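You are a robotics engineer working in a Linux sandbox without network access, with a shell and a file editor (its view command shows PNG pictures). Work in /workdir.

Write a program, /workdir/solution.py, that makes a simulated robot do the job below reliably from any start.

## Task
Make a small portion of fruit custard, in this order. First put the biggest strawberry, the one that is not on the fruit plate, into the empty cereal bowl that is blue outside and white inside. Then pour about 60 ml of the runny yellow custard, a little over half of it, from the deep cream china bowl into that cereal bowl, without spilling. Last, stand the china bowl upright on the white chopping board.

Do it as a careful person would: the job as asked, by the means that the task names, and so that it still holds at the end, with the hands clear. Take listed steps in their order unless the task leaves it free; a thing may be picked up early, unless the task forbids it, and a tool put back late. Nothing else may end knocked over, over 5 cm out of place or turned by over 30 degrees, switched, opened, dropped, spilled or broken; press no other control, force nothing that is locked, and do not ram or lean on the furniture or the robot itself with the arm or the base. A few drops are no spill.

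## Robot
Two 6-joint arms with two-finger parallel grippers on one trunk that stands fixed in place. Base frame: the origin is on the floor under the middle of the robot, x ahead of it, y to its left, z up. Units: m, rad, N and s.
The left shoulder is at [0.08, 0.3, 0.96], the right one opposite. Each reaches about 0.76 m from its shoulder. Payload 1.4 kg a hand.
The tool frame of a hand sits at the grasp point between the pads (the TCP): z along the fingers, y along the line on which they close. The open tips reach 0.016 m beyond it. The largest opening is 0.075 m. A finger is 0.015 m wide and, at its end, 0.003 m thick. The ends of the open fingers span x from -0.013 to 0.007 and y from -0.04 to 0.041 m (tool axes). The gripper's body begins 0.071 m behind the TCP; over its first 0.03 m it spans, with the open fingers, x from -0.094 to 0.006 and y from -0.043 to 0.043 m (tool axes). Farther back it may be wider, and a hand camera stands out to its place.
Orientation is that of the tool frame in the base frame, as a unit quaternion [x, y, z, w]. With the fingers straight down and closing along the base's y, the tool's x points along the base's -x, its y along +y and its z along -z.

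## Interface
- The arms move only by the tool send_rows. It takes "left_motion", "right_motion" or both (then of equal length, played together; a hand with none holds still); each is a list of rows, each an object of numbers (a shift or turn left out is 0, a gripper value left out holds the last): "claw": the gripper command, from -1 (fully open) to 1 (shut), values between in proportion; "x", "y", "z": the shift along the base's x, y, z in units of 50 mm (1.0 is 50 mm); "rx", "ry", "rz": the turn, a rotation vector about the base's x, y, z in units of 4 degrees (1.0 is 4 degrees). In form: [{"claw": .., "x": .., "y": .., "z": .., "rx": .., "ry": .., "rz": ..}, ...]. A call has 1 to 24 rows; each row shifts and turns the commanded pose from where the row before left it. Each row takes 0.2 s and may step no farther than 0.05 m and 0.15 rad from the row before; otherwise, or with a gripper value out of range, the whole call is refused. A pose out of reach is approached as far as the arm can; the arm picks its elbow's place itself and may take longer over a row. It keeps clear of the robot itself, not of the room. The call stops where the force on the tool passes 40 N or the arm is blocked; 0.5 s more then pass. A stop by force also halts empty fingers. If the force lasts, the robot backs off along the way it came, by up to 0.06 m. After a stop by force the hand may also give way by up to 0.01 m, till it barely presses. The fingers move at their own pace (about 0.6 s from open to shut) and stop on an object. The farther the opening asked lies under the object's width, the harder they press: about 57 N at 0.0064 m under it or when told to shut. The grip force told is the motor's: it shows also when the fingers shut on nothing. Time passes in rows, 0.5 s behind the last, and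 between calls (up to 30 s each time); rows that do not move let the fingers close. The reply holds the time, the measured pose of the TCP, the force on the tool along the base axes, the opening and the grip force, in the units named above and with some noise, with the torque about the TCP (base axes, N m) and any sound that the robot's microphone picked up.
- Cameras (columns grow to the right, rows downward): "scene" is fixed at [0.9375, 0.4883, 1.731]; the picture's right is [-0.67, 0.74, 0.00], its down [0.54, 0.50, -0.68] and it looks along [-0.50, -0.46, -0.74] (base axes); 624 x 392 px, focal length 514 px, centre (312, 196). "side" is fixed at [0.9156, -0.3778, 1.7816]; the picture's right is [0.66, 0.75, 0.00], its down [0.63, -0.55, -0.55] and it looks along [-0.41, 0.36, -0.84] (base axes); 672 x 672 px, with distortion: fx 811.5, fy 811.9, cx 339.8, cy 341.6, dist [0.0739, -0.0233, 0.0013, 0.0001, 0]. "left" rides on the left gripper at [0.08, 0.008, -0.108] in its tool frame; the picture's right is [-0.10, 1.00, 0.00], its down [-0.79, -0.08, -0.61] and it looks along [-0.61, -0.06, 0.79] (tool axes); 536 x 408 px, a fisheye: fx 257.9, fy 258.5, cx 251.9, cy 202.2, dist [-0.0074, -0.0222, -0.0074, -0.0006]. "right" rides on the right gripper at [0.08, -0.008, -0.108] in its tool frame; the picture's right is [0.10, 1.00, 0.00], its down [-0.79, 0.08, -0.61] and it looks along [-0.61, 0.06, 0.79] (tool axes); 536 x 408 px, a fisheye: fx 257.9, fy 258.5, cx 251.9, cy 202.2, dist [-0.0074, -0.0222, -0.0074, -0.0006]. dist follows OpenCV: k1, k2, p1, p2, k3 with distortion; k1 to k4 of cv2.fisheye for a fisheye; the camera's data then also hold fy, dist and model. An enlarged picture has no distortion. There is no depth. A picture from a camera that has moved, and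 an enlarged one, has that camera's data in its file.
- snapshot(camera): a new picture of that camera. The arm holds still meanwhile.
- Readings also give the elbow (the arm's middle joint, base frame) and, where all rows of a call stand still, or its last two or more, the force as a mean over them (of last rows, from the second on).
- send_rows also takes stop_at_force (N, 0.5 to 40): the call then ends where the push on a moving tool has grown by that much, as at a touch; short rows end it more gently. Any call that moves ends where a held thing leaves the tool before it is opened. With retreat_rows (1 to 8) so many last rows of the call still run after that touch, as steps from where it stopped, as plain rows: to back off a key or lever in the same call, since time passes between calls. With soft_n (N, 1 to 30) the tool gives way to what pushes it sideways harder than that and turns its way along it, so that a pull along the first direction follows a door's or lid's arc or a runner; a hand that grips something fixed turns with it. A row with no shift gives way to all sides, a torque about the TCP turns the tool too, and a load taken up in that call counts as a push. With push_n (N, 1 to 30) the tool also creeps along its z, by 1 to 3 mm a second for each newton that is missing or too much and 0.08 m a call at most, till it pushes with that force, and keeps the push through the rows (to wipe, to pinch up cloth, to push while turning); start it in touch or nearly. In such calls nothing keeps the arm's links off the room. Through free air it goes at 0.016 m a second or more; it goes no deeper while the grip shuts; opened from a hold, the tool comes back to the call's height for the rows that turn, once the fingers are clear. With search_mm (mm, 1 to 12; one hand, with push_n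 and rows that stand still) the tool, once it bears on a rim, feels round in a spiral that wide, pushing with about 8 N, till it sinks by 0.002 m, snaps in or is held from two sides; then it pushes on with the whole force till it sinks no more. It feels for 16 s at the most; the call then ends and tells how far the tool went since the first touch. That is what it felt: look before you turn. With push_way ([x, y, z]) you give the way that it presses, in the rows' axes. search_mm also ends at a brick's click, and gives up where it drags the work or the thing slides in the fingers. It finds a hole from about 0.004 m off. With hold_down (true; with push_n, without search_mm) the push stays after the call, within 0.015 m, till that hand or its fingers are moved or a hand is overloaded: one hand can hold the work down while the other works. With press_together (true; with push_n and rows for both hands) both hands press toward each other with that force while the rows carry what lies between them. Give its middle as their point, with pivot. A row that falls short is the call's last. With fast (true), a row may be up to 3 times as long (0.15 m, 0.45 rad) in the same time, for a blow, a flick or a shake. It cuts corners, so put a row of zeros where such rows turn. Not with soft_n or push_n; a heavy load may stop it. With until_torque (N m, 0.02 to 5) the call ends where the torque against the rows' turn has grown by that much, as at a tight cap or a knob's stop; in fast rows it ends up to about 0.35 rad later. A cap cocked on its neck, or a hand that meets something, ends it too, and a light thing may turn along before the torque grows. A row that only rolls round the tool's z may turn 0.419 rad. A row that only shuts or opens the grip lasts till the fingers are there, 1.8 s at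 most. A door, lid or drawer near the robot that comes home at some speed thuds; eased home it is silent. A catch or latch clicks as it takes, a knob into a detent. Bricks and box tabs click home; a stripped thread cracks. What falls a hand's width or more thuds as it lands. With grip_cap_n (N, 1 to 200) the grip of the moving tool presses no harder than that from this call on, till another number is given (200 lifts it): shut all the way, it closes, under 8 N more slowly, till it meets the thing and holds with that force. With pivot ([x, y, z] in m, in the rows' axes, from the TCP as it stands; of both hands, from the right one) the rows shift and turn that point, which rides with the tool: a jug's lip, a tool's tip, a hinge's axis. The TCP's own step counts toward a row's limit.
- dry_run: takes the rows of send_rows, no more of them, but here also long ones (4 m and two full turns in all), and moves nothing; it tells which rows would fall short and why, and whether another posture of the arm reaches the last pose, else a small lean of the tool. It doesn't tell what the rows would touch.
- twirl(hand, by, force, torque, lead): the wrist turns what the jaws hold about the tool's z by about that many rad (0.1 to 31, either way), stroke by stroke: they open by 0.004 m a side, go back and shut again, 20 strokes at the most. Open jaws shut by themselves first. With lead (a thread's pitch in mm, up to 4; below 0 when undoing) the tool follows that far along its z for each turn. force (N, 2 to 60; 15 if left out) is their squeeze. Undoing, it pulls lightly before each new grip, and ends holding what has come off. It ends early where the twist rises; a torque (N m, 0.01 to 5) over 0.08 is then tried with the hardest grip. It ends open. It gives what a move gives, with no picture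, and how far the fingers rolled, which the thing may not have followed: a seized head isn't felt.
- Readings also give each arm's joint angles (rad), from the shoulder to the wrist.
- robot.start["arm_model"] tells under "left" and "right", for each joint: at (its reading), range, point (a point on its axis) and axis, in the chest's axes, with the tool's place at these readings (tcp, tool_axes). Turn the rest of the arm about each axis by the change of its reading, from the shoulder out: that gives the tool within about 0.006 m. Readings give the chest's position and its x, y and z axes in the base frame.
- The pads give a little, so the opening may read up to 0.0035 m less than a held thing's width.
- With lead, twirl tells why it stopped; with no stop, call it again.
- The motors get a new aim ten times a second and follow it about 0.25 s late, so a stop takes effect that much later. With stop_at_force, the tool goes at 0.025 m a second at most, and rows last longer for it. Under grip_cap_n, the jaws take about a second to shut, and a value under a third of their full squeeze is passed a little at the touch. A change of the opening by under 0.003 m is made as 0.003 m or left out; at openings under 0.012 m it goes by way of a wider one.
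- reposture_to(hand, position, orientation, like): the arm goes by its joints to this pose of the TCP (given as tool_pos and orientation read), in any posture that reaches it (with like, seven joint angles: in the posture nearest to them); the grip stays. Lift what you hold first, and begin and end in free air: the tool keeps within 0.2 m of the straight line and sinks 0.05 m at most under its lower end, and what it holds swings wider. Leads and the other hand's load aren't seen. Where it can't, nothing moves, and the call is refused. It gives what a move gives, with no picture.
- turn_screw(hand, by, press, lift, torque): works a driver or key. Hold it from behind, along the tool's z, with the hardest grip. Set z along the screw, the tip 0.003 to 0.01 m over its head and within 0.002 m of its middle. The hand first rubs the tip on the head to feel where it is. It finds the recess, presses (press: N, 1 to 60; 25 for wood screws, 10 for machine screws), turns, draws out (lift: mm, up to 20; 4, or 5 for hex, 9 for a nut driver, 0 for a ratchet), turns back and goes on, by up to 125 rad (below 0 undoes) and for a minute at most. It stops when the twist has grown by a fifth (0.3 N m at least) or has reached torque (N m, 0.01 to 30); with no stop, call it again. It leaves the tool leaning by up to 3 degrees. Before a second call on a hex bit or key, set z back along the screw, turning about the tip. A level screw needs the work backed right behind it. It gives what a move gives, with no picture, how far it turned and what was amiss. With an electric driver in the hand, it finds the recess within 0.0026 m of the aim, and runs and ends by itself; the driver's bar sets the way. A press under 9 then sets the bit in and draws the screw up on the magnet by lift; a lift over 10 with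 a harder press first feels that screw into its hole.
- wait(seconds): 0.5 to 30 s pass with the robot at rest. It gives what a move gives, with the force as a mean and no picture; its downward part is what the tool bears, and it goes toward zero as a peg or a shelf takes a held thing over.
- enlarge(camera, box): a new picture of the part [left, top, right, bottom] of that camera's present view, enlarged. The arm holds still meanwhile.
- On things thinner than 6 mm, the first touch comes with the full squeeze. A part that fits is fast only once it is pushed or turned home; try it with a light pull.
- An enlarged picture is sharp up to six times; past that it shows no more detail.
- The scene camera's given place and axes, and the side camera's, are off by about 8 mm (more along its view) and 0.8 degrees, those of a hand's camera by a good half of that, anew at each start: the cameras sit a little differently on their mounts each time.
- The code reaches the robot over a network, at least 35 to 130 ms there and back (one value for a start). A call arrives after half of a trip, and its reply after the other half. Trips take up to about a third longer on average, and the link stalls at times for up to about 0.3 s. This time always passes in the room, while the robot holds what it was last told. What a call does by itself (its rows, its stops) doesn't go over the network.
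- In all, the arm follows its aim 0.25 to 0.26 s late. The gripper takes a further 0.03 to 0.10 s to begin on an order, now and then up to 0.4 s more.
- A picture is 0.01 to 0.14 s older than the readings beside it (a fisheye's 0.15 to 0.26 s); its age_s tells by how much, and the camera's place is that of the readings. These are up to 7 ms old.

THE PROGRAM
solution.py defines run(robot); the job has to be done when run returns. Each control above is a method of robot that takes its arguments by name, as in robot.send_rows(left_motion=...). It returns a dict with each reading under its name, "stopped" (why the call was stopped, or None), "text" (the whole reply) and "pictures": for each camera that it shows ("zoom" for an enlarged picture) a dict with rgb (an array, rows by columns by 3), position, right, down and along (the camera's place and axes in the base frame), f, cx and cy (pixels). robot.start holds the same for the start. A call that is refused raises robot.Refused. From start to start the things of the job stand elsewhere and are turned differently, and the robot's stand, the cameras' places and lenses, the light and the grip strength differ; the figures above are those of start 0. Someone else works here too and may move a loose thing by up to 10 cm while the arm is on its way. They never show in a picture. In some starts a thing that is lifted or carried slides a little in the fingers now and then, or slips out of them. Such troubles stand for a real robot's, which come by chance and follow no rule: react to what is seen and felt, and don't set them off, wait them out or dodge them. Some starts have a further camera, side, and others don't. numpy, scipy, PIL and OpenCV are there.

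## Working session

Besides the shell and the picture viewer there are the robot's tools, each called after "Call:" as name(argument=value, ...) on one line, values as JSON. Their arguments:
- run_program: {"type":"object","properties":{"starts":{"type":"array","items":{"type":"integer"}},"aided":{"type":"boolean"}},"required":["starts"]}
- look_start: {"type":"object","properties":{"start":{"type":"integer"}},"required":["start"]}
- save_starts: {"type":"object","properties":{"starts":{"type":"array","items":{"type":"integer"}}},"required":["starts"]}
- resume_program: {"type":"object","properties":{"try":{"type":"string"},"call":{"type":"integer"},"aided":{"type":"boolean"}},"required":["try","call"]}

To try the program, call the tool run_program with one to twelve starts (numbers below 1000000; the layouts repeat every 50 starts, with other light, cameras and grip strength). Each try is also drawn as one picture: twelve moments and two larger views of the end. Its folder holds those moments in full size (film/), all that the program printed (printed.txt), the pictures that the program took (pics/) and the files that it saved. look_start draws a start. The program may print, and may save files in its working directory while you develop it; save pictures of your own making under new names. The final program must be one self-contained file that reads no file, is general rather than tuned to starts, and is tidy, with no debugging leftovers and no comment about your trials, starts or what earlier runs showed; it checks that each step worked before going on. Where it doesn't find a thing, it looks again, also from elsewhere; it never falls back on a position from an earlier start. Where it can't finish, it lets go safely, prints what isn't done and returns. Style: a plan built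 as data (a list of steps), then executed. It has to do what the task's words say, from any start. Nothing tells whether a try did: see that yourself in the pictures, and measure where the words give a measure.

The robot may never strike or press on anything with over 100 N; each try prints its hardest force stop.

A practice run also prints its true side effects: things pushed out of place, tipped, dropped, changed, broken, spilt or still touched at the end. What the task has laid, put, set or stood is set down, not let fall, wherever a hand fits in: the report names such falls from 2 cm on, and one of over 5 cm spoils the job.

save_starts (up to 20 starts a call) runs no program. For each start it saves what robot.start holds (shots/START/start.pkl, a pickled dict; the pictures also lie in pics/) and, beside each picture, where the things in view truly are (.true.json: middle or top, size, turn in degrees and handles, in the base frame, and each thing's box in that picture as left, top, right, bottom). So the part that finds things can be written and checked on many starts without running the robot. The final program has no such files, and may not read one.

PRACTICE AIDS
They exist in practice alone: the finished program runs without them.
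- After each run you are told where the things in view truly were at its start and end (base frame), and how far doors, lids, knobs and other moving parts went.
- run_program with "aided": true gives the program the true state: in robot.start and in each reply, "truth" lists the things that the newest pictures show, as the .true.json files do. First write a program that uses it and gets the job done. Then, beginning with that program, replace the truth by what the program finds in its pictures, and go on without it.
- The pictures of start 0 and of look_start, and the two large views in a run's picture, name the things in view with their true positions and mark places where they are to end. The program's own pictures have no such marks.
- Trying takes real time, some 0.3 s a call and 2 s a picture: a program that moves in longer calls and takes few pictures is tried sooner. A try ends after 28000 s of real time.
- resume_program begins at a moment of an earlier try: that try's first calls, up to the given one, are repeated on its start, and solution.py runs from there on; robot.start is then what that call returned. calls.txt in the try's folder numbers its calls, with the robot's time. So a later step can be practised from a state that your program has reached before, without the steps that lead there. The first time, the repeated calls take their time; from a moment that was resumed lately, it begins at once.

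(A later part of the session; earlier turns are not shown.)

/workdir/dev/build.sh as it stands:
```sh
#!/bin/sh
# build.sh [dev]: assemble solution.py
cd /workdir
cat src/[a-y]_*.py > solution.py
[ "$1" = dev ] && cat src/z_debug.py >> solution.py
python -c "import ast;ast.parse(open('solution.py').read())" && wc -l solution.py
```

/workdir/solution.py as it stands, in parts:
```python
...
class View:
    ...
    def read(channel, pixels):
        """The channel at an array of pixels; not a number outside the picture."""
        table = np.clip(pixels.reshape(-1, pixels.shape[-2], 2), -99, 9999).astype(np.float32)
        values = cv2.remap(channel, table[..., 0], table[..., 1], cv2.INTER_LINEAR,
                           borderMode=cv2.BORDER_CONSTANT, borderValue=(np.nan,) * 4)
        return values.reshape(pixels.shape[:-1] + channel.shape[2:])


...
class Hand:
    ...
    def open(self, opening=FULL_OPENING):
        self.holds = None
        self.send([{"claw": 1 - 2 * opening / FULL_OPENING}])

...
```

```bash
cd /workdir; sed -n '1,200p' runs/085_start23902/log.txt | cut -c1-220 | awk '$1>30 && $1<125'
```

```text
  30.6    WIDTH call 28 send_rows 0.038 -> 0.0086 [0.6994, -0.0949, 0.9804]
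  30.6   shut (calls 28-28) right at [699.4 -94.9 958.1] width 0.0086 force 53.4 TRUE big straw [556.0 -12.0 918.0] tilt 0 TRUE china [557.0 -237.0 926.0] tilt 0
  33.1    WIDTH call 29 send_rows 0.0086 -> 0.0044 [0.6727, -0.1051, 0.983]
  33.1    MOVED cereal bowl [-25.0 -11.0 -1.0] call 29 send_rows hand [0.6727, -0.1051, 0.983]
  34.3    MOVED cereal bowl [-7.0 -4.0 0.0] call 30 send_rows hand [0.667, -0.1083, 0.9828]
  34.3   before open [667.0 -108.3 960.5] w 0.0044  TRUE big straw [556.0 -12.0 918.0] tilt 0  TRUE china [557.0 -237.0 926.0] tilt 0  TRUE cereal bowl [674.0 -43.0 935.0] tilt 1
  35.3    WIDTH call 31 send_rows 0.0044 -> 0.0344 [0.6615, -0.1096, 0.9761]
  38.6   settle (calls 32-33) right to [646.0 -114.9 1000.5] miss [-0.9 -1.9 -0.9] [-0.3  0.3 -0.1] elbow 1.26
  39.8      find_cereal 035_right [671.6 -39.4 969.1] tilt 0.2 sup 0.70 err [-2.4 3.6 1.1] truetilt 0
  39.8   level_by (calls 36-35) right lean [ 2.6  4.4 -2. ] shift [0.0 0.0 -23.6]
  42.5   swing (calls 36-36) right at [370.8 -294.7 1016.8] dq [ 0.01 -0.   -0.03  0.02 -0.01  0.02]
  42.5      find_cereal 037_scene [671.1 -42.0 964.7] tilt 1.2 sup 1.00 err [-2.9 1.0 -3.3] truetilt 0
  42.5      find_cereal 038_side [666.7 -42.4 965.5] tilt 0.6 sup 0.80 err [-7.3 0.6 -2.5] truetilt 0
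  43.5   swing (calls 39-39) right at [367.4 -298.5 1009.5] dq [-0.   -0.01 -0.    0.01 -0.    0.  ]
  43.5      find_berry 040_scene [554.1 -3.8 916.7] tilt 0.0 sup 1.00 err [-1.9 8.2 -1.3] truetilt 0
  43.5      find_berry 041_side [554.1 -10.0 918.4] tilt 0.0 sup 1.00 err [-1.9 2.0 0.4] truetilt 0
  43.5      find_cereal 040_scene [668.1 -41.4 964.7] tilt 1.2 sup 1.00 err [-5.9 1.6 -3.3] truetilt 0
  43.5      find_cereal 041_side [670.6 -36.4 965.5] tilt 0.6 sup 0.80 err [-3.4 6.6 -2.5] truetilt 0
  43.5      find_china 040_scene [554.5 -232.0 951.6] tilt 0.4 sup 0.90 err [-2.5 5.0 0.6] truetilt 0
  43.5      find_china 041_side [554.7 -232.6 953.2] tilt 0.4 sup 0.99 err [-2.3 4.4 2.2] truetilt 0
  43.5   before open [367.4 -298.5 1009.5] w 0.0344  TRUE big straw [556.0 -12.0 918.0] tilt 0  TRUE china [557.0 -237.0 926.0] tilt 0  TRUE cereal bowl [674.0 -43.0 934.0] tilt 0
  47.1     berry_grip_pose [552.0 -6.9 920.8] pitch 45 roll 0 rel [-2.8 -0.5 2.8]
  50.2   swing (calls 43-43) right at [552.9 -11.2 1009.5] dq [-0.01 -0.02  0.02 -0.01 -0.   -0.01]
  51.0   settle (calls 44-44) right to [552.0 -6.9 1005.8] miss [0.4 -0.7 0.2] [ 0.1 -0.  -0.2] elbow 0.99
  51.0      find_berry 045_right [547.0 -1.4 915.7] tilt 0.0 sup 1.00 err [-9.0 10.6 -2.3] truetilt 0
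  51.0   level_by (calls 46-45) right lean [ 2.6  4.4 -2. ] shift [0.0 0.0 -21.3]
  51.0      find_berry 046_scene [554.0 -3.9 916.5] tilt 0.0 sup 1.00 err [-2.0 8.1 -1.5] truetilt 0
  51.0      find_berry 047_side [554.1 -10.3 918.4] tilt 0.0 sup 1.00 err [-1.9 1.7 0.4] truetilt 0
  51.0      find_cereal 046_scene [659.2 -39.8 964.4] tilt 1.4 sup 1.00 err [-14.8 3.2 -3.6] truetilt 0
  51.0      find_cereal 047_side [663.9 -28.1 965.7] tilt 0.6 sup 0.79 err [-10.1 14.9 -2.3] truetilt 0
  51.0      find_china 046_scene [544.7 -231.4 950.4] tilt 0.3 sup 0.85 err [-12.3 5.6 -0.6] truetilt 0
  51.0      find_china 047_side [547.8 -224.3 953.3] tilt 0.5 sup 1.00 err [-9.2 12.7 2.3] truetilt 0
  51.0     berry_grip_pose [544.2 -2.0 920.8] pitch 45 roll 0 rel [-2.8 -0.6 2.8]
  56.4   settle (calls 48-49) right to [544.2 -2.0 960.8] miss [-0.1 0.1 -2.6] [0.3 0.1 0.1] elbow 1.25
  56.4      find_berry 050_right [551.9 -0.1 914.3] tilt 0.0 sup 1.00 err [-4.1 11.9 -3.7] truetilt 0
  56.4   level_by (calls 51-50) right lean [ 2.6  4.4 -2. ] shift [0.0 0.0 -17.6]
  56.4      find_berry 051_scene [545.3 -2.2 916.4] tilt 0.0 sup 1.00 err [-10.7 9.8 -1.6] truetilt 0
  56.4      find_berry 052_side [549.8 -0.9 915.7] tilt 0.0 sup 1.00 err [-6.2 11.1 -2.3] truetilt 0
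  56.4      find_cereal 051_scene [663.9 -38.8 964.3] tilt 1.4 sup 1.00 err [-10.1 4.2 -3.7] truetilt 0
  56.4      find_cereal 052_side [664.6 -24.4 965.2] tilt 0.7 sup 0.79 err [-9.4 18.6 -2.8] truetilt 0
  56.4      find_china 051_scene [550.1 -229.6 951.0] tilt 0.3 sup 0.86 err [-6.9 7.4 -0.0] truetilt 0
  56.4      find_china 052_side [548.8 -221.1 953.3] tilt 0.5 sup 1.00 err [-8.2 15.9 2.3] truetilt 0
  56.4     berry_grip_pose [549.1 -0.7 920.8] pitch 45 roll 0 rel [-2.8 -0.6 2.8]
  62.7   settle (calls 53-56) right to [549.1 -0.7 960.8] miss [0.7 0.2 -0.6] [-0.2  0.1  0.3] elbow 1.21 trail [-2.6 -0.5 6.4] [1.0 1.6 10.0] [0.2 1.3 3.1]
  64.3   come_down (calls 57-57) miss [-1.0 0.3 1.6]
  67.8   shut (calls 58-58) right at [547.5 0.4 920.3] width 0.0376 force 0.5 TRUE big straw [556.0 -11.0 918.0] tilt 0 TRUE china [557.0 -237.0 926.0] tilt 0
  67.8   before open [547.5 0.4 920.3] w 0.0376  TRUE big straw [556.0 -11.0 918.0] tilt 0  TRUE china [557.0 -237.0 926.0] tilt 0  TRUE cereal bowl [674.0 -43.0 934.0] tilt 0
  72.0   shut (calls 60-60) right at [547.6 0.2 920.1] width 0.0356 force 5.1 TRUE big straw [556.0 -11.0 918.0] tilt 0 TRUE china [557.0 -237.0 926.0] tilt 0
  74.1     berry_release_pose [685.6 -23.5 932.2] pitch 54 roll 0 rel [19.0 8.4 -35.8]
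  75.8   swing (calls 62-62) right at [632.0 -46.9 1030.2] dq [ 0.   -0.01  0.01  0.01  0.01 -0.  ]
  76.5   settle (calls 63-63) right to [634.8 -45.9 1033.0] miss [1.2 0.4 0.5] [ 0.2 -0.2  0.1] elbow 0.78
  76.5      find_cereal 064_right [675.5 -38.7 970.5] tilt 2.9 sup 0.72 err [1.5 4.3 2.5] truetilt 0
  76.5   level_by (calls 65-64) right lean [1.  4.3 0.4] shift [0.0 0.0 -19.8]
  76.5      find_china 065_scene [550.2 -229.7 950.9] tilt 0.3 sup 0.85 err [-6.8 7.3 -0.1] truetilt 0
  76.5      find_china 066_side [548.7 -221.0 953.1] tilt 0.5 sup 1.00 err [-8.3 16.0 2.1] truetilt 0
  76.5     berry_release_pose [693.4 -27.5 932.2] pitch 54 roll 0 rel [19.1 8.2 -35.8]
  79.4   settle (calls 67-67) right to [642.5 -49.4 1033.0] miss [0.0 0.6 1.9] [0.4 0.  0.2] elbow 0.68
  84.5    MOVED big straw [4.0 2.0 3.0] call 69 send_rows hand [0.6973, -0.0258, 0.9364]
  84.5    ! call 69 stopped in row 2 (right hand): the force on the tool passed its limit at 40 N (the readings are from after the stop); the commanded pose is now the measured one ['stopped in row 2 (right hand): the fo
  86.5   X come_down Trouble('the right arm was stopped: stopped in row 2 (right hand): the force on the tool passed its limit at 40 N (the readings are from after the stop); the commanded pose is now the measured one')
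  86.5     berry_release_pose [693.4 -27.5 932.2] pitch 54 roll 0 rel [19.1 8.2 -35.8]
  89.5   swing (calls 72-72) right at [641.3 -50.0 1021.5] dq [-0.    0.01  0.01  0.01 -0.   -0.  ]
  90.5   settle (calls 73-73) right to [642.5 -49.4 1033.0] miss [-1.5 -0.3 0.4] [-0.1  0.   0.1] elbow 0.70
  90.5      find_cereal 074_right [677.3 -34.5 969.7] tilt 0.5 sup 0.71 err [0.3 7.5 1.7] truetilt 0
  90.5   level_by (calls 75-74) right lean [0.9 4.7 0.6] shift [0.0 0.0 -21.1]
  90.5      find_china 075_scene [549.9 -229.9 950.7] tilt 0.3 sup 0.86 err [-7.1 7.1 -0.3] truetilt 0
  90.5      find_china 076_side [548.7 -221.1 953.3] tilt 0.4 sup 1.00 err [-8.3 15.9 2.3] truetilt 0
  90.5     berry_release_pose [695.8 -26.2 932.2] pitch 54 roll 0 rel [19.1 8.2 -35.8]
  96.9   settle (calls 77-81) right to [644.9 -48.1 1033.0] miss [0.9 0.2 6.4] [ 0.1 -0.9  0.1] elbow 0.66 trail [-1.5 -1.1 12.2] [0.8 -0.9 4.6] [1.0 -0.4 -3.4] [-0.2 -1.1 -14.7]
 103.5    ! call 85 stopped in row 1 (right hand): the force on the tool passed its limit at 40 N (the readings are from after the stop); the commanded pose is now the measured one ['stopped in row 1 (right hand): the fo
 105.5   X come_down Trouble('the right arm was stopped: stopped in row 1 (right hand): the force on the tool passed its limit at 40 N (the readings are from after the stop); the commanded pose is now the measured one')
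 105.5     berry_release_pose [695.8 -26.2 932.2] pitch 54 roll 0 rel [19.1 8.2 -35.8]
 108.6   swing (calls 88-88) right at [646.6 -46.6 1035.0] dq [ 0.    0.   -0.01 -0.01 -0.    0.  ]
 111.7   settle (calls 89-92) right to [644.9 -48.1 1033.0] miss [-1.2 0.7 1.0] [ 0.1 -0.1  0.2] elbow 0.67 trail [-0.9 -0.5 -4.5] [-1.4 -0.8 4.0] [-0.4 -0.3 4.5]
 111.7      find_cereal 093_right [677.8 -33.1 971.9] tilt 0.4 sup 0.76 err [0.8 8.9 3.9] truetilt 0
 111.7   level_by (calls 94-93) right lean [0.9 5.1 0.5] shift [0.0 0.0 -24.7]
 111.7      find_china 094_scene [550.0 -229.8 950.8] tilt 0.3 sup 0.85 err [-7.0 7.2 -0.2] truetilt 0
 111.7      find_china 095_side [548.7 -221.1 953.3] tilt 0.5 sup 1.00 err [-8.3 15.9 2.3] truetilt 0
 111.7     berry_release_pose [696.3 -25.2 941.9] pitch 58 roll 0 rel [18.9 8.2 -26.1]
 115.5   settle (calls 96-97) right to [650.3 -45.1 1033.0] miss [0.9 -0.3 -2.2] [-0.2  0.1 -0. ] elbow 0.83
 119.5   come_down (calls 98-99) miss [-0.2 -0.1 -1.0]
 119.5   before open [696.1 -25.3 940.9] w 0.0356  TRUE big straw [703.0 -33.0 946.0] tilt 5  TRUE china [557.0 -237.0 926.0] tilt 0  TRUE cereal bowl [677.0 -42.0 934.0] tilt 0
 120.4    MOVED big straw [-19.0 4.0 -19.0] call 100 send_rows hand [0.6971, -0.0253, 0.9683]
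```

```bash
cd /workdir; sed -n '66,70p;81,86p' runs/085_start23902/calls.txt | cut -c1-400; ls runs/085_start23902 runs/085_start23902/film; grep -c "force on the tool passed" runs/0[5-8]*/log.txt | grep -v ":0"
```

```text
66 76.8 s snapshot
67 79.4 s send_rows
68 83.5 s send_rows
69 84.5 s send_rows
70 86.5 s wait
81 96.9 s send_rows
82 100.9 s send_rows
83 101.6 s send_rows
84 102.4 s send_rows
85 103.5 s send_rows
86 105.5 s wait
runs/085_start23902:
calls.txt
film
film.png
log.txt
pics
printed.txt
rec.pkl
solution.py

runs/085_start23902/film:
00_0s.png
01_18s.png
02_43s.png
03_56s.png
04_74s.png
05_91s.png
06_127s.png
07_145s.png
08_175s.png
09_218s.png
10_273s.png
11_279s.png
runs/072_start23902/log.txt:15
runs/084_start28743/log.txt:2
runs/085_start23902/log.txt:4
```

```bash
cd /workdir; sh dev/build.sh; awk 'length>120' solution.py; python3 -m pyflakes solution.py 2>&1 | head; python3 - <<'E'
import re,ast
s=open('solution.py').read()
t=ast.parse(s)
names=set()
for n in ast.walk(t):
    if isinstance(n,(ast.FunctionDef,ast.ClassDef)): names.add(n.name)
    if isinstance(n,ast.Assign):
        for tg in n.targets:
            for m in ast.walk(tg):
                if isinstance(m,ast.Name): names.add(m.id)
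                if isinstance(m,ast.Attribute): names.add(m.attr)
for n in sorted(names):
    if len(re.findall(r'\b'+re.escape(n)+r'\b',s))<2: print('unused',n)
E
grep -n -i "start\b\|trial\|run [0-9]\|debug\|truth" solution.py
```

```text
1644 solution.py
python3.13: No module named pyflakes
100:        start, run = outline[:-1], np.diff(outline, axis=0)
101:        offset = np.column_stack(grid(np.arange(120), np.arange(-80, 40)))[:, None] / 1000 - start
243:def fit_outline(view, shape, outlines, start, reaches, tilt_doubt):
249:    upright = turn_onto(UP, start.axis)
250:    x, limits = np.concatenate([start.place, [0, 0]]), np.array([np.inf] * 3 + [0.4] * 2)
259:            return Seen(start.place, start.axis, 0.0)
295:def fit_cereal(view, start, reaches):
309:    return fit_outline(view, CEREAL, outlines, start, reaches, tilt_doubt=0.15)
312:def fit_china(view, start, reaches, millilitres):
322:    return fit_outline(view, CHINA, outlines, start, reaches, tilt_doubt=0.1)
519:    def __init__(self, start, side):
520:        model, chest = start["arm_model"][side], np.array(start["chest position"])
586:        self.arm = Arm(robot.start, side)
591:        self.camera = View(robot.start["pictures"][side])
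1034:        readings = dict(robot.start)
1037:        self.camera_shifts = {name: np.zeros(3) for name in robot.start["pictures"] if name not in ("left", "right")}
```

```bash
cd /workdir; cat src/b_vision.py
```

```text
# ---------------------------------------------------------------- pictures

class View:
    """A picture with its camera and the colour measures that the finders use."""

    def __init__(self, picture):
        self.position = np.array(picture["position"], float)
        axes = np.column_stack([picture["right"], picture["down"], picture["along"]])
        self.axes = Rotation.from_matrix(axes).as_matrix()
        self.focal = np.array([picture["f"], picture.get("fy", picture["f"])])
        self.centre = np.array([picture["cx"], picture["cy"]]) - 0.5
        self.model, self.dist = picture.get("model"), picture.get("dist")
        self.size = np.array(picture["rgb"].shape[1::-1])
        rgb = cv2.GaussianBlur(picture["rgb"].astype(np.float32), (0, 0), 0.8)
        red, green, blue = np.moveaxis(rgb, -1, 0)
        self.log = np.log(rgb + 10)
        self.light = np.log(red + 10)
        self.yellow = (np.minimum(red, green) - blue) / ((red + green) / 2 + 10)
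        self.red = (red - np.maximum(green, blue)) / (red + 10)
        self.blue = (blue - np.maximum(red, 0.7 * green)) / (blue + 10)

    def turn_about(self, point, turn):
        self.position = point + turn @ (self.position - point)
        self.axes = turn @ self.axes

    def project(self, points):
        local = (np.asarray(points, float) - self.position) @ self.axes
        across, ahead = local[..., :2], local[..., 2:]
        k = self.dist
        if self.model == "fisheye":
            angle = np.arctan2(np.linalg.norm(across, axis=-1, keepdims=True), ahead)
            s = np.minimum(angle ** 2, 1.7)
            plane = unit(across) * angle * (1 + s * (k[0] + s * (k[1] + s * (k[2] + s * k[3]))))
            plane = np.where(angle > 1.1, 10.0, plane)
        else:
            plane = across / np.maximum(ahead, 1e-3)
            if self.model:
                s = np.minimum(np.sum(plane ** 2, axis=-1, keepdims=True), 1)
                plane = plane * (1 + s * (k[0] + s * (k[1] + s * k[4])))
        return plane * self.focal + self.centre

    def shows(self, points, margin=2):
        pixels = self.project(points)
        return np.all((pixels >= margin) & (pixels < self.size - margin), axis=-1)

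    @staticmethod
    def read(channel, pixels):
        """The channel at an array of pixels; not a number outside the picture."""
        table = np.clip(pixels.reshape(-1, pixels.shape[-2], 2), -99, 9999).astype(np.float32)
        values = cv2.remap(channel, table[..., 0], table[..., 1], cv2.INTER_LINEAR,
                           borderMode=cv2.BORDER_CONSTANT, borderValue=(np.nan,) * 4)
        return values.reshape(pixels.shape[:-1] + channel.shape[2:])


CELL = 0.004
WORK_AREA = np.stack(np.meshgrid(np.arange(0.20, 0.92, CELL), np.arange(-0.70, 0.70, CELL), [0.0],
                                 indexing="ij"), axis=-1)[:, :, 0]
SHOULDERS = np.array([[0.08, 0.3, 0.96], [0.08, -0.3, 0.96]])
FROM_SHOULDER = np.min([flat_distance(WORK_AREA, s) for s in SHOULDERS], axis=0)


def masked_mean(values, kernel, least=0.5):
    """Mean of a top-down map under a kernel; not a number where too little of it is in view."""
    kernel = kernel.astype(np.float32) / kernel.sum()
    seen = np.isfinite(values).astype(np.float32)
    total, share = (cv2.filter2D(m, -1, kernel, borderType=cv2.BORDER_CONSTANT)
                    for m in (np.nan_to_num(values), seen))
    return np.where(share > least, total / np.maximum(share, 1e-3), np.nan)


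def ring_mean(values, inner, outer):
    steps = np.arange(-int(outer / CELL) - 1, int(outer / CELL) + 2) * CELL
    distance = np.hypot(*np.meshgrid(steps, steps))
    return masked_mean(values, (distance >= inner) & (distance <= outer))


def best_spots(view, score_at, height, allowed, count):
    """The best-scoring separate places on a top-down map of the picture at that height."""
    scores = score_at(view.project(WORK_AREA + UP * height))
    scores = np.where(allowed & np.isfinite(scores), scores, 0)
    spots = []
    while len(spots) < count and scores.max() > 0:
        spots.append(WORK_AREA[np.unravel_index(scores.argmax(), scores.shape)] + UP * height)
        scores[flat_distance(WORK_AREA, spots[-1]) < 0.05] = 0
    return spots


def find_edges(view, channel, points, next_points, middle, reach):
    """For points on an outline: the nearest strong edge in the picture, its normal and its strength."""
    pixels = view.project(points)
    along = unit(view.project(next_points) - pixels)
    normals = np.column_stack([along[:, 1], -along[:, 0]])
    normals *= np.sign(np.sum((pixels - view.project(middle)) * normals, axis=1, keepdims=True))
    steps = np.arange(-np.ceil(reach) - 1, np.ceil(reach) + 1.1, 0.5)
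    profile = view.read(channel, pixels[:, None] + steps[:, None] * normals[:, None])
    drop = np.nan_to_num(profile[:, :-4] - profile[:, 4:])
    if drop.ndim == 3:
        drop = np.linalg.norm(drop * [0.7, 0.7, 0.4], axis=-1)
    steps = steps[2:-2]
    peak = np.clip((drop * np.exp(-0.5 * (steps / steps[-1]) ** 2)).argmax(axis=1), 1, len(steps) - 2)
    before, top, after = (drop[np.arange(len(drop)), peak + k] for k in (-1, 0, 1))
    shift = steps[peak] + 0.25 * np.clip((before - after) / np.minimum(before - 2 * top + after, -1e-6), -2, 2)
    return pixels + shift[:, None] * normals, normals, top


def fit_outline(view, shape, outlines, start, reaches, tilt_doubt):
    """Move a bowl's model until its outlines lie on edges in the picture.

    outlines(eye) gives (channel, points, next points) in the bowl's frame for a camera at eye.
    The tilt is bounded, since a rim looks the same when it is tilted over to the other side of the camera.
    """
    upright = turn_onto(UP, start.axis)
    x, limits = np.concatenate([start.place, [0, 0]]), np.array([np.inf] * 3 + [0.4] * 2)

    def frame(x):
        return upright @ rot([x[3], x[4], 0])

    for reach in reaches:
        rim, axes = x[:3], frame(x)
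        scale = np.ptp(view.project(rim + circle(16) * shape.radius @ axes.T), axis=0).max() / (2 * shape.radius)
        if not view.shows(rim, -50) or scale > 1e4:
            return Seen(start.place, start.axis, 0.0)
        parts = [(points, *find_edges(view, channel, rim + points @ axes.T, rim + onward @ axes.T,
                                      rim + points.mean(axis=0) @ axes.T, max(reach * scale, 2.5)))
                 for channel, points, onward in outlines((view.position - rim) @ axes) if len(points) > 5]
        model, found, normals, strength = (np.concatenate(column) for column in zip(*parts))
        weight = np.clip(strength / 0.15, 0, 1)

        def misses(x):
            return np.sum((view.project(x[:3] + model @ frame(x).T) - found) * normals, axis=1)

        softness = max(0.6, reach * scale / 6)
        x = least_squares(
            lambda x: np.concatenate([softness * np.arctan(misses(x) / softness) * weight, x[3:] / tilt_doubt]),
            x, x_scale=[0.01, 0.01, 0.01, 0.1, 0.1], bounds=(-limits, limits), max_nfev=20).x
    confirmed = (np.abs(misses(x)) < max(1.0, 0.0007 * scale)) & (strength > 0.05)
    return Seen(x[:3], frame(x)[:, 2], confirmed.mean())


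def rim_crossing(eye, points):
    """How far from a bowl's axis the lines of sight to points pass the plane of its rim."""
    return np.linalg.norm(points[..., :2] + (eye - points)[..., :2]
                          * (-points[..., 2:] / (eye[2] - points[..., 2:])), axis=-1)


def silhouette(shape, eye):
    """Points along the outline that a bowl shows to a camera at eye, and points just after them."""
    sight = (shape.skin - eye) @ turn_onto(UP, unit(-eye))
    flat = sight[:, :2] / sight[:, 2:]
    hull = cv2.convexHull(flat.astype(np.float32), returnPoints=False)[:, 0]
    hull = np.append(hull, hull[0])
    length = np.concatenate([[0], np.cumsum(np.linalg.norm(np.diff(flat[hull], axis=0), axis=1))])
    marks = np.linspace(0, length[-1], 120, endpoint=False)
    return [np.column_stack([np.interp(m, length, c) for c in shape.skin[hull].T])
            for m in (marks, marks + length[-1] / 500)]


def fit_cereal(view, start, reaches):
    """Fit the cereal bowl by its white rim; seen from the side, by the near part of that and by its silhouette."""
    rim = circle(120) * CEREAL.outside[0, 0] - UP * 0.0004

    def outlines(eye):
        if angle_between(eye, UP) < 60 * DEG:
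            return [(view.light, rim, np.roll(rim, -1, axis=0))]
        points, onward = silhouette(CEREAL, eye)
        near = unit(rim) @ unit(at_height(eye, 0)) > 0.2
        far = (points[:, 2] >= -0.004) & (points @ at_height(eye, 0) < 0)
        flanks = (-0.047 < points[:, 2]) & (points[:, 2] < -0.004)
        return [(view.light, rim[near], np.roll(rim, -1, axis=0)[near]), (view.log, points[far], onward[far]),
                (view.blue, points[flanks], onward[flanks])]

    return fit_outline(view, CEREAL, outlines, start, reaches, tilt_doubt=0.15)


def fit_china(view, start, reaches, millilitres):
    """Fit the china bowl by its silhouette and by the part of its rim that has custard behind it."""
    level = CHINA.level_of(millilitres)
    lip = circle(120) * CHINA.inside[0, 0] + UP * CHINA.inside[0, 1]

    def outlines(eye):
        behind = lip + (lip - eye) * (level - lip[0, 2]) / min(lip[0, 2] - eye[2], -1e-4)
        edged = flat_distance(behind, 0) < CHINA.inner_radius(level) - 0.005
        return [(view.log, *silhouette(CHINA, eye)), (view.yellow, lip[edged], np.roll(lip, -1, axis=0)[edged])]

    return fit_outline(view, CHINA, outlines, start, reaches, tilt_doubt=0.1)


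def custard_in(view, shape, bowl, up):
    """Millilitres under the level line at which a bowl's inner wall turns yellow; None without such a line."""
    axes = turn_onto(UP, bowl.axis)
    wall = circle(120) * shape.inner_radius(shape.levels)[:, None, None] + UP * shape.levels[:, None, None]
    in_sight = rim_crossing((view.position - bowl.place) @ axes, wall) < shape.inside[0, 0] - 0.003
    yellow = np.where(in_sight, view.read(view.yellow, view.project(bowl.place + wall @ axes.T)), np.nan)
    height = wall @ (up @ axes)
    step = np.clip(yellow[:-12] - yellow[12:], -0.3, 0.3)
    usable = np.isfinite(step) & (height[12:] - height[:-12] > 0.0005)
    borders = np.arange(-0.07, 0, 0.0002)
    total, count = (np.histogram(height[6:-6][usable], borders, weights=w)[0] for w in (step[usable], None))
    line = total / np.maximum(count, 50)
    if line.max() < 0.04:
        return None
    weight = np.maximum(line - 0.6 * line.max(), 0) * (np.abs(np.arange(len(line)) - line.argmax()) <= 6)
    return shape.millilitres(np.average(borders[1:] - 0.0001, weights=weight), angle_between(bowl.axis, up))


def search_area(near, limit):
    return FROM_SHOULDER < limit if near is None else flat_distance(WORK_AREA, near) < 0.15


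def upright_bowls(view, score, fit, reaches, height, sunk, near, limit):
    """Bowls fitted where one is expected, else at the best spots for a score that looks that far sunk under the rim.

    The expected place is also tried with the short reaches alone, which clutter behind the bowl cannot lead astray.
    """
    def plausible(bowl):
        in_place = (bowl.support > 0.66 and flat_distance(SHOULDERS, bowl.place).min() < limit if near is None
                    else bowl.support > 0.55 and flat_distance(bowl.place, near) < 0.18)
        return in_place and angle_between(bowl.axis, UP) < 20 * DEG and abs(bowl.place[2] - height) < 0.08

    bowls = [] if near is None else [fit(Seen(near, UP, 0), reaches[first:]) for first in (0, 2)]
    if all(bowl.support < 0.7 for bowl in filter(plausible, bowls)):
        bowls += [fit(Seen(spot + UP * sunk, UP, 0), reaches) for z in height - sunk + np.array([-0.015, 0, 0.015])
                  for spot in best_spots(view, score, z, search_area(near, limit), 4 if near is None else 2)]
    return sorted(filter(plausible, bowls), key=lambda bowl: -bowl.support)


def blue_share(view, shape, bowl):
    """How much of a bowl's outside looks blue; not a number where too little of it is in sight."""
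    points = bowl.place + shape.skin
    in_sight = (rim_crossing(view.position - bowl.place, shape.skin) > shape.radius + 0.002) & view.shows(points)
    blue = view.read(view.blue, view.project(points))[in_sight]
    return np.mean(blue > 0.15) if len(blue) > 20 else np.nan


def find_cereal(view, near=None):
    """The bowl that is white inside and blue outside."""
    def score(pixels):
        light, blue = view.read(view.light, pixels), np.clip(view.read(view.blue, pixels) - 0.1, 0, 0.3)
        paler = np.minimum(ring_mean(light, 0.058, 0.071), ring_mean(light, 0, 0.058) + 0.3)
        bluer = ring_mean(blue, 0.075, 0.092) - 2 * ring_mean(blue, 0, 0.072)
        return paler - ring_mean(light, 0.078, 0.092) + 12 * bluer

    def blue_outside(bowl):
        share = blue_share(view, CEREAL, bowl)
        return bowl.support > 0.7 if np.isnan(share) else share > 0.25

    bowls = upright_bowls(view, score, partial(fit_cereal, view), (0.016, 0.010, 0.005, 0.003, 0.002),
                          CEREAL_Z, 0, near, limit=0.84)
    return next(filter(blue_outside, bowls), None)


def find_china(view, near=None, millilitres=FILLING_ML):
    """The cream bowl with custard in it. Where it is expected, the custard may be hidden or glare."""
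    def score(pixels):
        yellow = np.clip(view.read(view.yellow, pixels), 0, 0.6)
        pool = sum(ring_mean(yellow, 0, radius) for radius in (0.02, 0.032, 0.044)) / 3
        return pool - 0.5 * np.maximum(ring_mean(yellow, 0.060, 0.076), 0.2)

    def is_china(bowl):
        if blue_share(view, CHINA, bowl) > 0.45:
            return False
        pool = bowl.place + circle(40) * np.linspace(0, 0.04, 9)[:, None, None]
        return (np.mean(view.read(view.yellow, view.project(pool)) > 0.3) > 0.12
                or near is not None and np.linalg.norm(bowl.place - near) < 0.035 and bowl.support > 0.65)

    bowls = upright_bowls(view, score, partial(fit_china, view, millilitres=millilitres),
                          (0.010, 0.007, 0.004, 0.002, 0.0015),
                          CHINA_Z if near is None else near[2], -CHINA.level_of(millilitres) / 2, near, limit=0.70)
    return next(filter(is_china, bowls), None)


def berry_in(view, cereal):
    inside = cereal.place + circle(40) * np.linspace(0.005, 0.045, 9)[:, None, None] + UP * (CEREAL.floor + 0.025)
    return np.mean(view.read(view.red, view.project(inside)) > 0.35) > 0.03


def red_blob(view, spot):
    """Direction and apparent radius (rad) of the red patch that the camera sees at spot."""
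    sight = spot - view.position
    steps = np.linspace(-1, 1, 121) * 2.6 * BERRY_RADIUS / np.linalg.norm(sight)
    frame = turn_onto(UP, unit(sight))
    rays = np.stack(np.meshgrid(steps, steps, [1.0]), axis=-1)[:, :, 0] @ frame.T
    red = np.nan_to_num(view.read(view.red, view.project(view.position + rays)))
    redness = red / max(np.percentile(red[45:76, 45:76], 85), 0.45)
    core = cv2.morphologyEx((redness > 0.62).astype(np.uint8), cv2.MORPH_OPEN, np.ones((5, 5), np.uint8))
    contours = cv2.findContours(core, cv2.RETR_EXTERNAL, cv2.CHAIN_APPROX_NONE)[0]
    if not contours:
        return None
    # The outline also takes in the thin red edge that the leaves cut off from the core.
    middle, radius = cv2.minEnclosingCircle(max(contours, key=cv2.contourArea))
    points = cv2.findNonZero((redness > 0.54).astype(np.uint8))
    moments = cv2.moments(cv2.convexHull(points[np.linalg.norm(points[:, 0] - middle, axis=1) < 1.15 * radius]))
    x, y = (np.interp(moments[m] / moments["m00"], np.arange(121), steps) for m in ("m10", "m01"))
    return unit(frame @ [x, y, 1]), np.sqrt(moments["m00"] / np.pi) * (steps[1] - steps[0])


def find_berry(view, near=None):
    """The strawberry that lies by itself on the counter; its distance follows from its height and size."""
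    def score(pixels):
        red = np.clip((view.read(view.red, pixels) - 0.3) / 0.2, 0, 1)
        return ring_mean(red, 0, 0.016) - 4 * ring_mean(red, 0.040, 0.075) - 0.3

    for spot in best_spots(view, score, BERRY_Z, search_area(near, 0.70), 3):
        blob = red_blob(view, spot)
        if blob is None:
            continue
        ray, radius = blob
        by_size, by_height = BERRY_RADIUS / np.sin(radius), (BERRY_Z - view.position[2]) / ray[2]
        if 0.7 < by_size / by_height < 1.4:
            weights = [(0.04 * by_size) ** -2, (0.005 / ray[2]) ** -2]
            return Seen(view.position + ray * np.average([by_size, by_height], weights=weights), UP, 1.0)
    return None


def find_board(view, near=None):
    """The chopping board: an even, pale rectangle of its size, with nothing of the kind around it.

    A poor likeness, as of a board that is half hidden, counts only where the board is expected.
    """
    pixels = view.project(WORK_AREA + UP * BOARD_Z)
    light, tinted = view.read(view.log[..., 1].copy(), pixels), np.abs(view.read(view.yellow, pixels))
    rough = np.minimum(np.abs(light - cv2.medianBlur(np.nan_to_num(light), 5)), 0.06)
    pale = np.clip(light - np.nanpercentile(light, 50) - 0.2, -0.3, 0.5) - 8 * rough - np.maximum(tinted - 0.15, 0)
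    pale = np.nan_to_num(pale).astype(np.float32)
    x, y = np.meshgrid(*[np.arange(-52, 53) * CELL] * 2, indexing="ij")
    yaws = np.arange(0, 180, 3) * DEG

    def likeness(yaw):
        beyond = np.maximum(np.abs(x * np.cos(yaw) + y * np.sin(yaw)) - BOARD_SIZE[0] / 2,
                            np.abs(y * np.cos(yaw) - x * np.sin(yaw)) - BOARD_SIZE[1] / 2)
        inside, border, around, farther = (band / np.float32(band.sum()) for band in (
            (low <= beyond) & (beyond < high) for low, high in ((-1, 0), (-0.015, 0), (0, 0.015), (0.005, 0.02))))
        return (cv2.filter2D(pale, -1, inside + border - around, borderType=cv2.BORDER_CONSTANT)
                - 4.7 * cv2.filter2D(np.clip(pale, 0, 0.3), -1, farther, borderType=cv2.BORDER_CONSTANT))

    scores, least = np.array([likeness(yaw) for yaw in yaws]) * search_area(near, 0.72), 0.5
    if near is not None and scores.max() < least:
        scores, least = scores * (flat_distance(WORK_AREA, near) < 0.02), 0.1
    turn, row, column = np.unravel_index(scores.argmax(), scores.shape)
    board = Seen(WORK_AREA[row, column] + UP * BOARD_Z, heading(yaws[turn]), scores.max())
    return board if board.support > least else None


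def fingertip_pixel(view, guess, outward, slant):
    """The tip of a dark finger that rises from the picture's lower edge, searched around guess."""
    pixels = np.stack(np.meshgrid(*[np.arange(-25, 25.1, 0.5)] * 2), axis=-1) + guess
    share = np.linspace(0, 1, 8)[:, None]
    edges = [(np.zeros((4, 2)), [0, -1]),
             ([-3 * outward, 4] + share * [30 * slant, 30], [-outward, 0]),
             ([2 * outward, 1] + share * [18 * outward + 26 * slant, 25], [0.8 * outward, -0.6])]
    light = view.log.mean(axis=-1)
    contrast = sum(np.clip(view.read(light, pixels + point + 2 * np.array(normal))
                           - view.read(light, pixels + point - 2 * np.array(normal)), -1, 0.5)
                   for points, normal in edges for point in points)
    return pixels[np.unravel_index(np.nanargmax(contrast), contrast.shape)]


def camera_offset(view, position, axes):
    """How far a hand camera sits from its stated place (tool axes), told by the open fingertips."""
    tips = position + np.array([[0.0064, -0.039, 0.0153], [0.0064, 0.039, 0.0153]]) @ axes.T
    slant = -axes[:, 0] @ view.axes[:, 0]
    seen = [fingertip_pixel(view, guess, outward, slant) for guess, outward in zip(view.project(tips), (-1, 1))]
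    fit = least_squares(lambda shift: np.append(view.project(tips - axes @ shift) - seen, shift / 0.005),
                        np.zeros(3), x_scale=0.001)
    return fit.x if np.abs(fit.fun).max() < 3.5 else np.zeros(3)
```

Call:
run_program(starts=[32])

```text
start 32: the simulator could not run this start; take another
```

```bash
cd /workdir; cp solution.py dev/solution_final_v3.py; rm -rf dev/src_ctx14_a; cp -r src dev/src_ctx14_a; for n in 870703 452578 32614 505820 629604 901060 634479 750280 81231 382563 365000 954987; do ls -d runs/*_start$n 2>/dev/null; done
```

```text
(no output)
```

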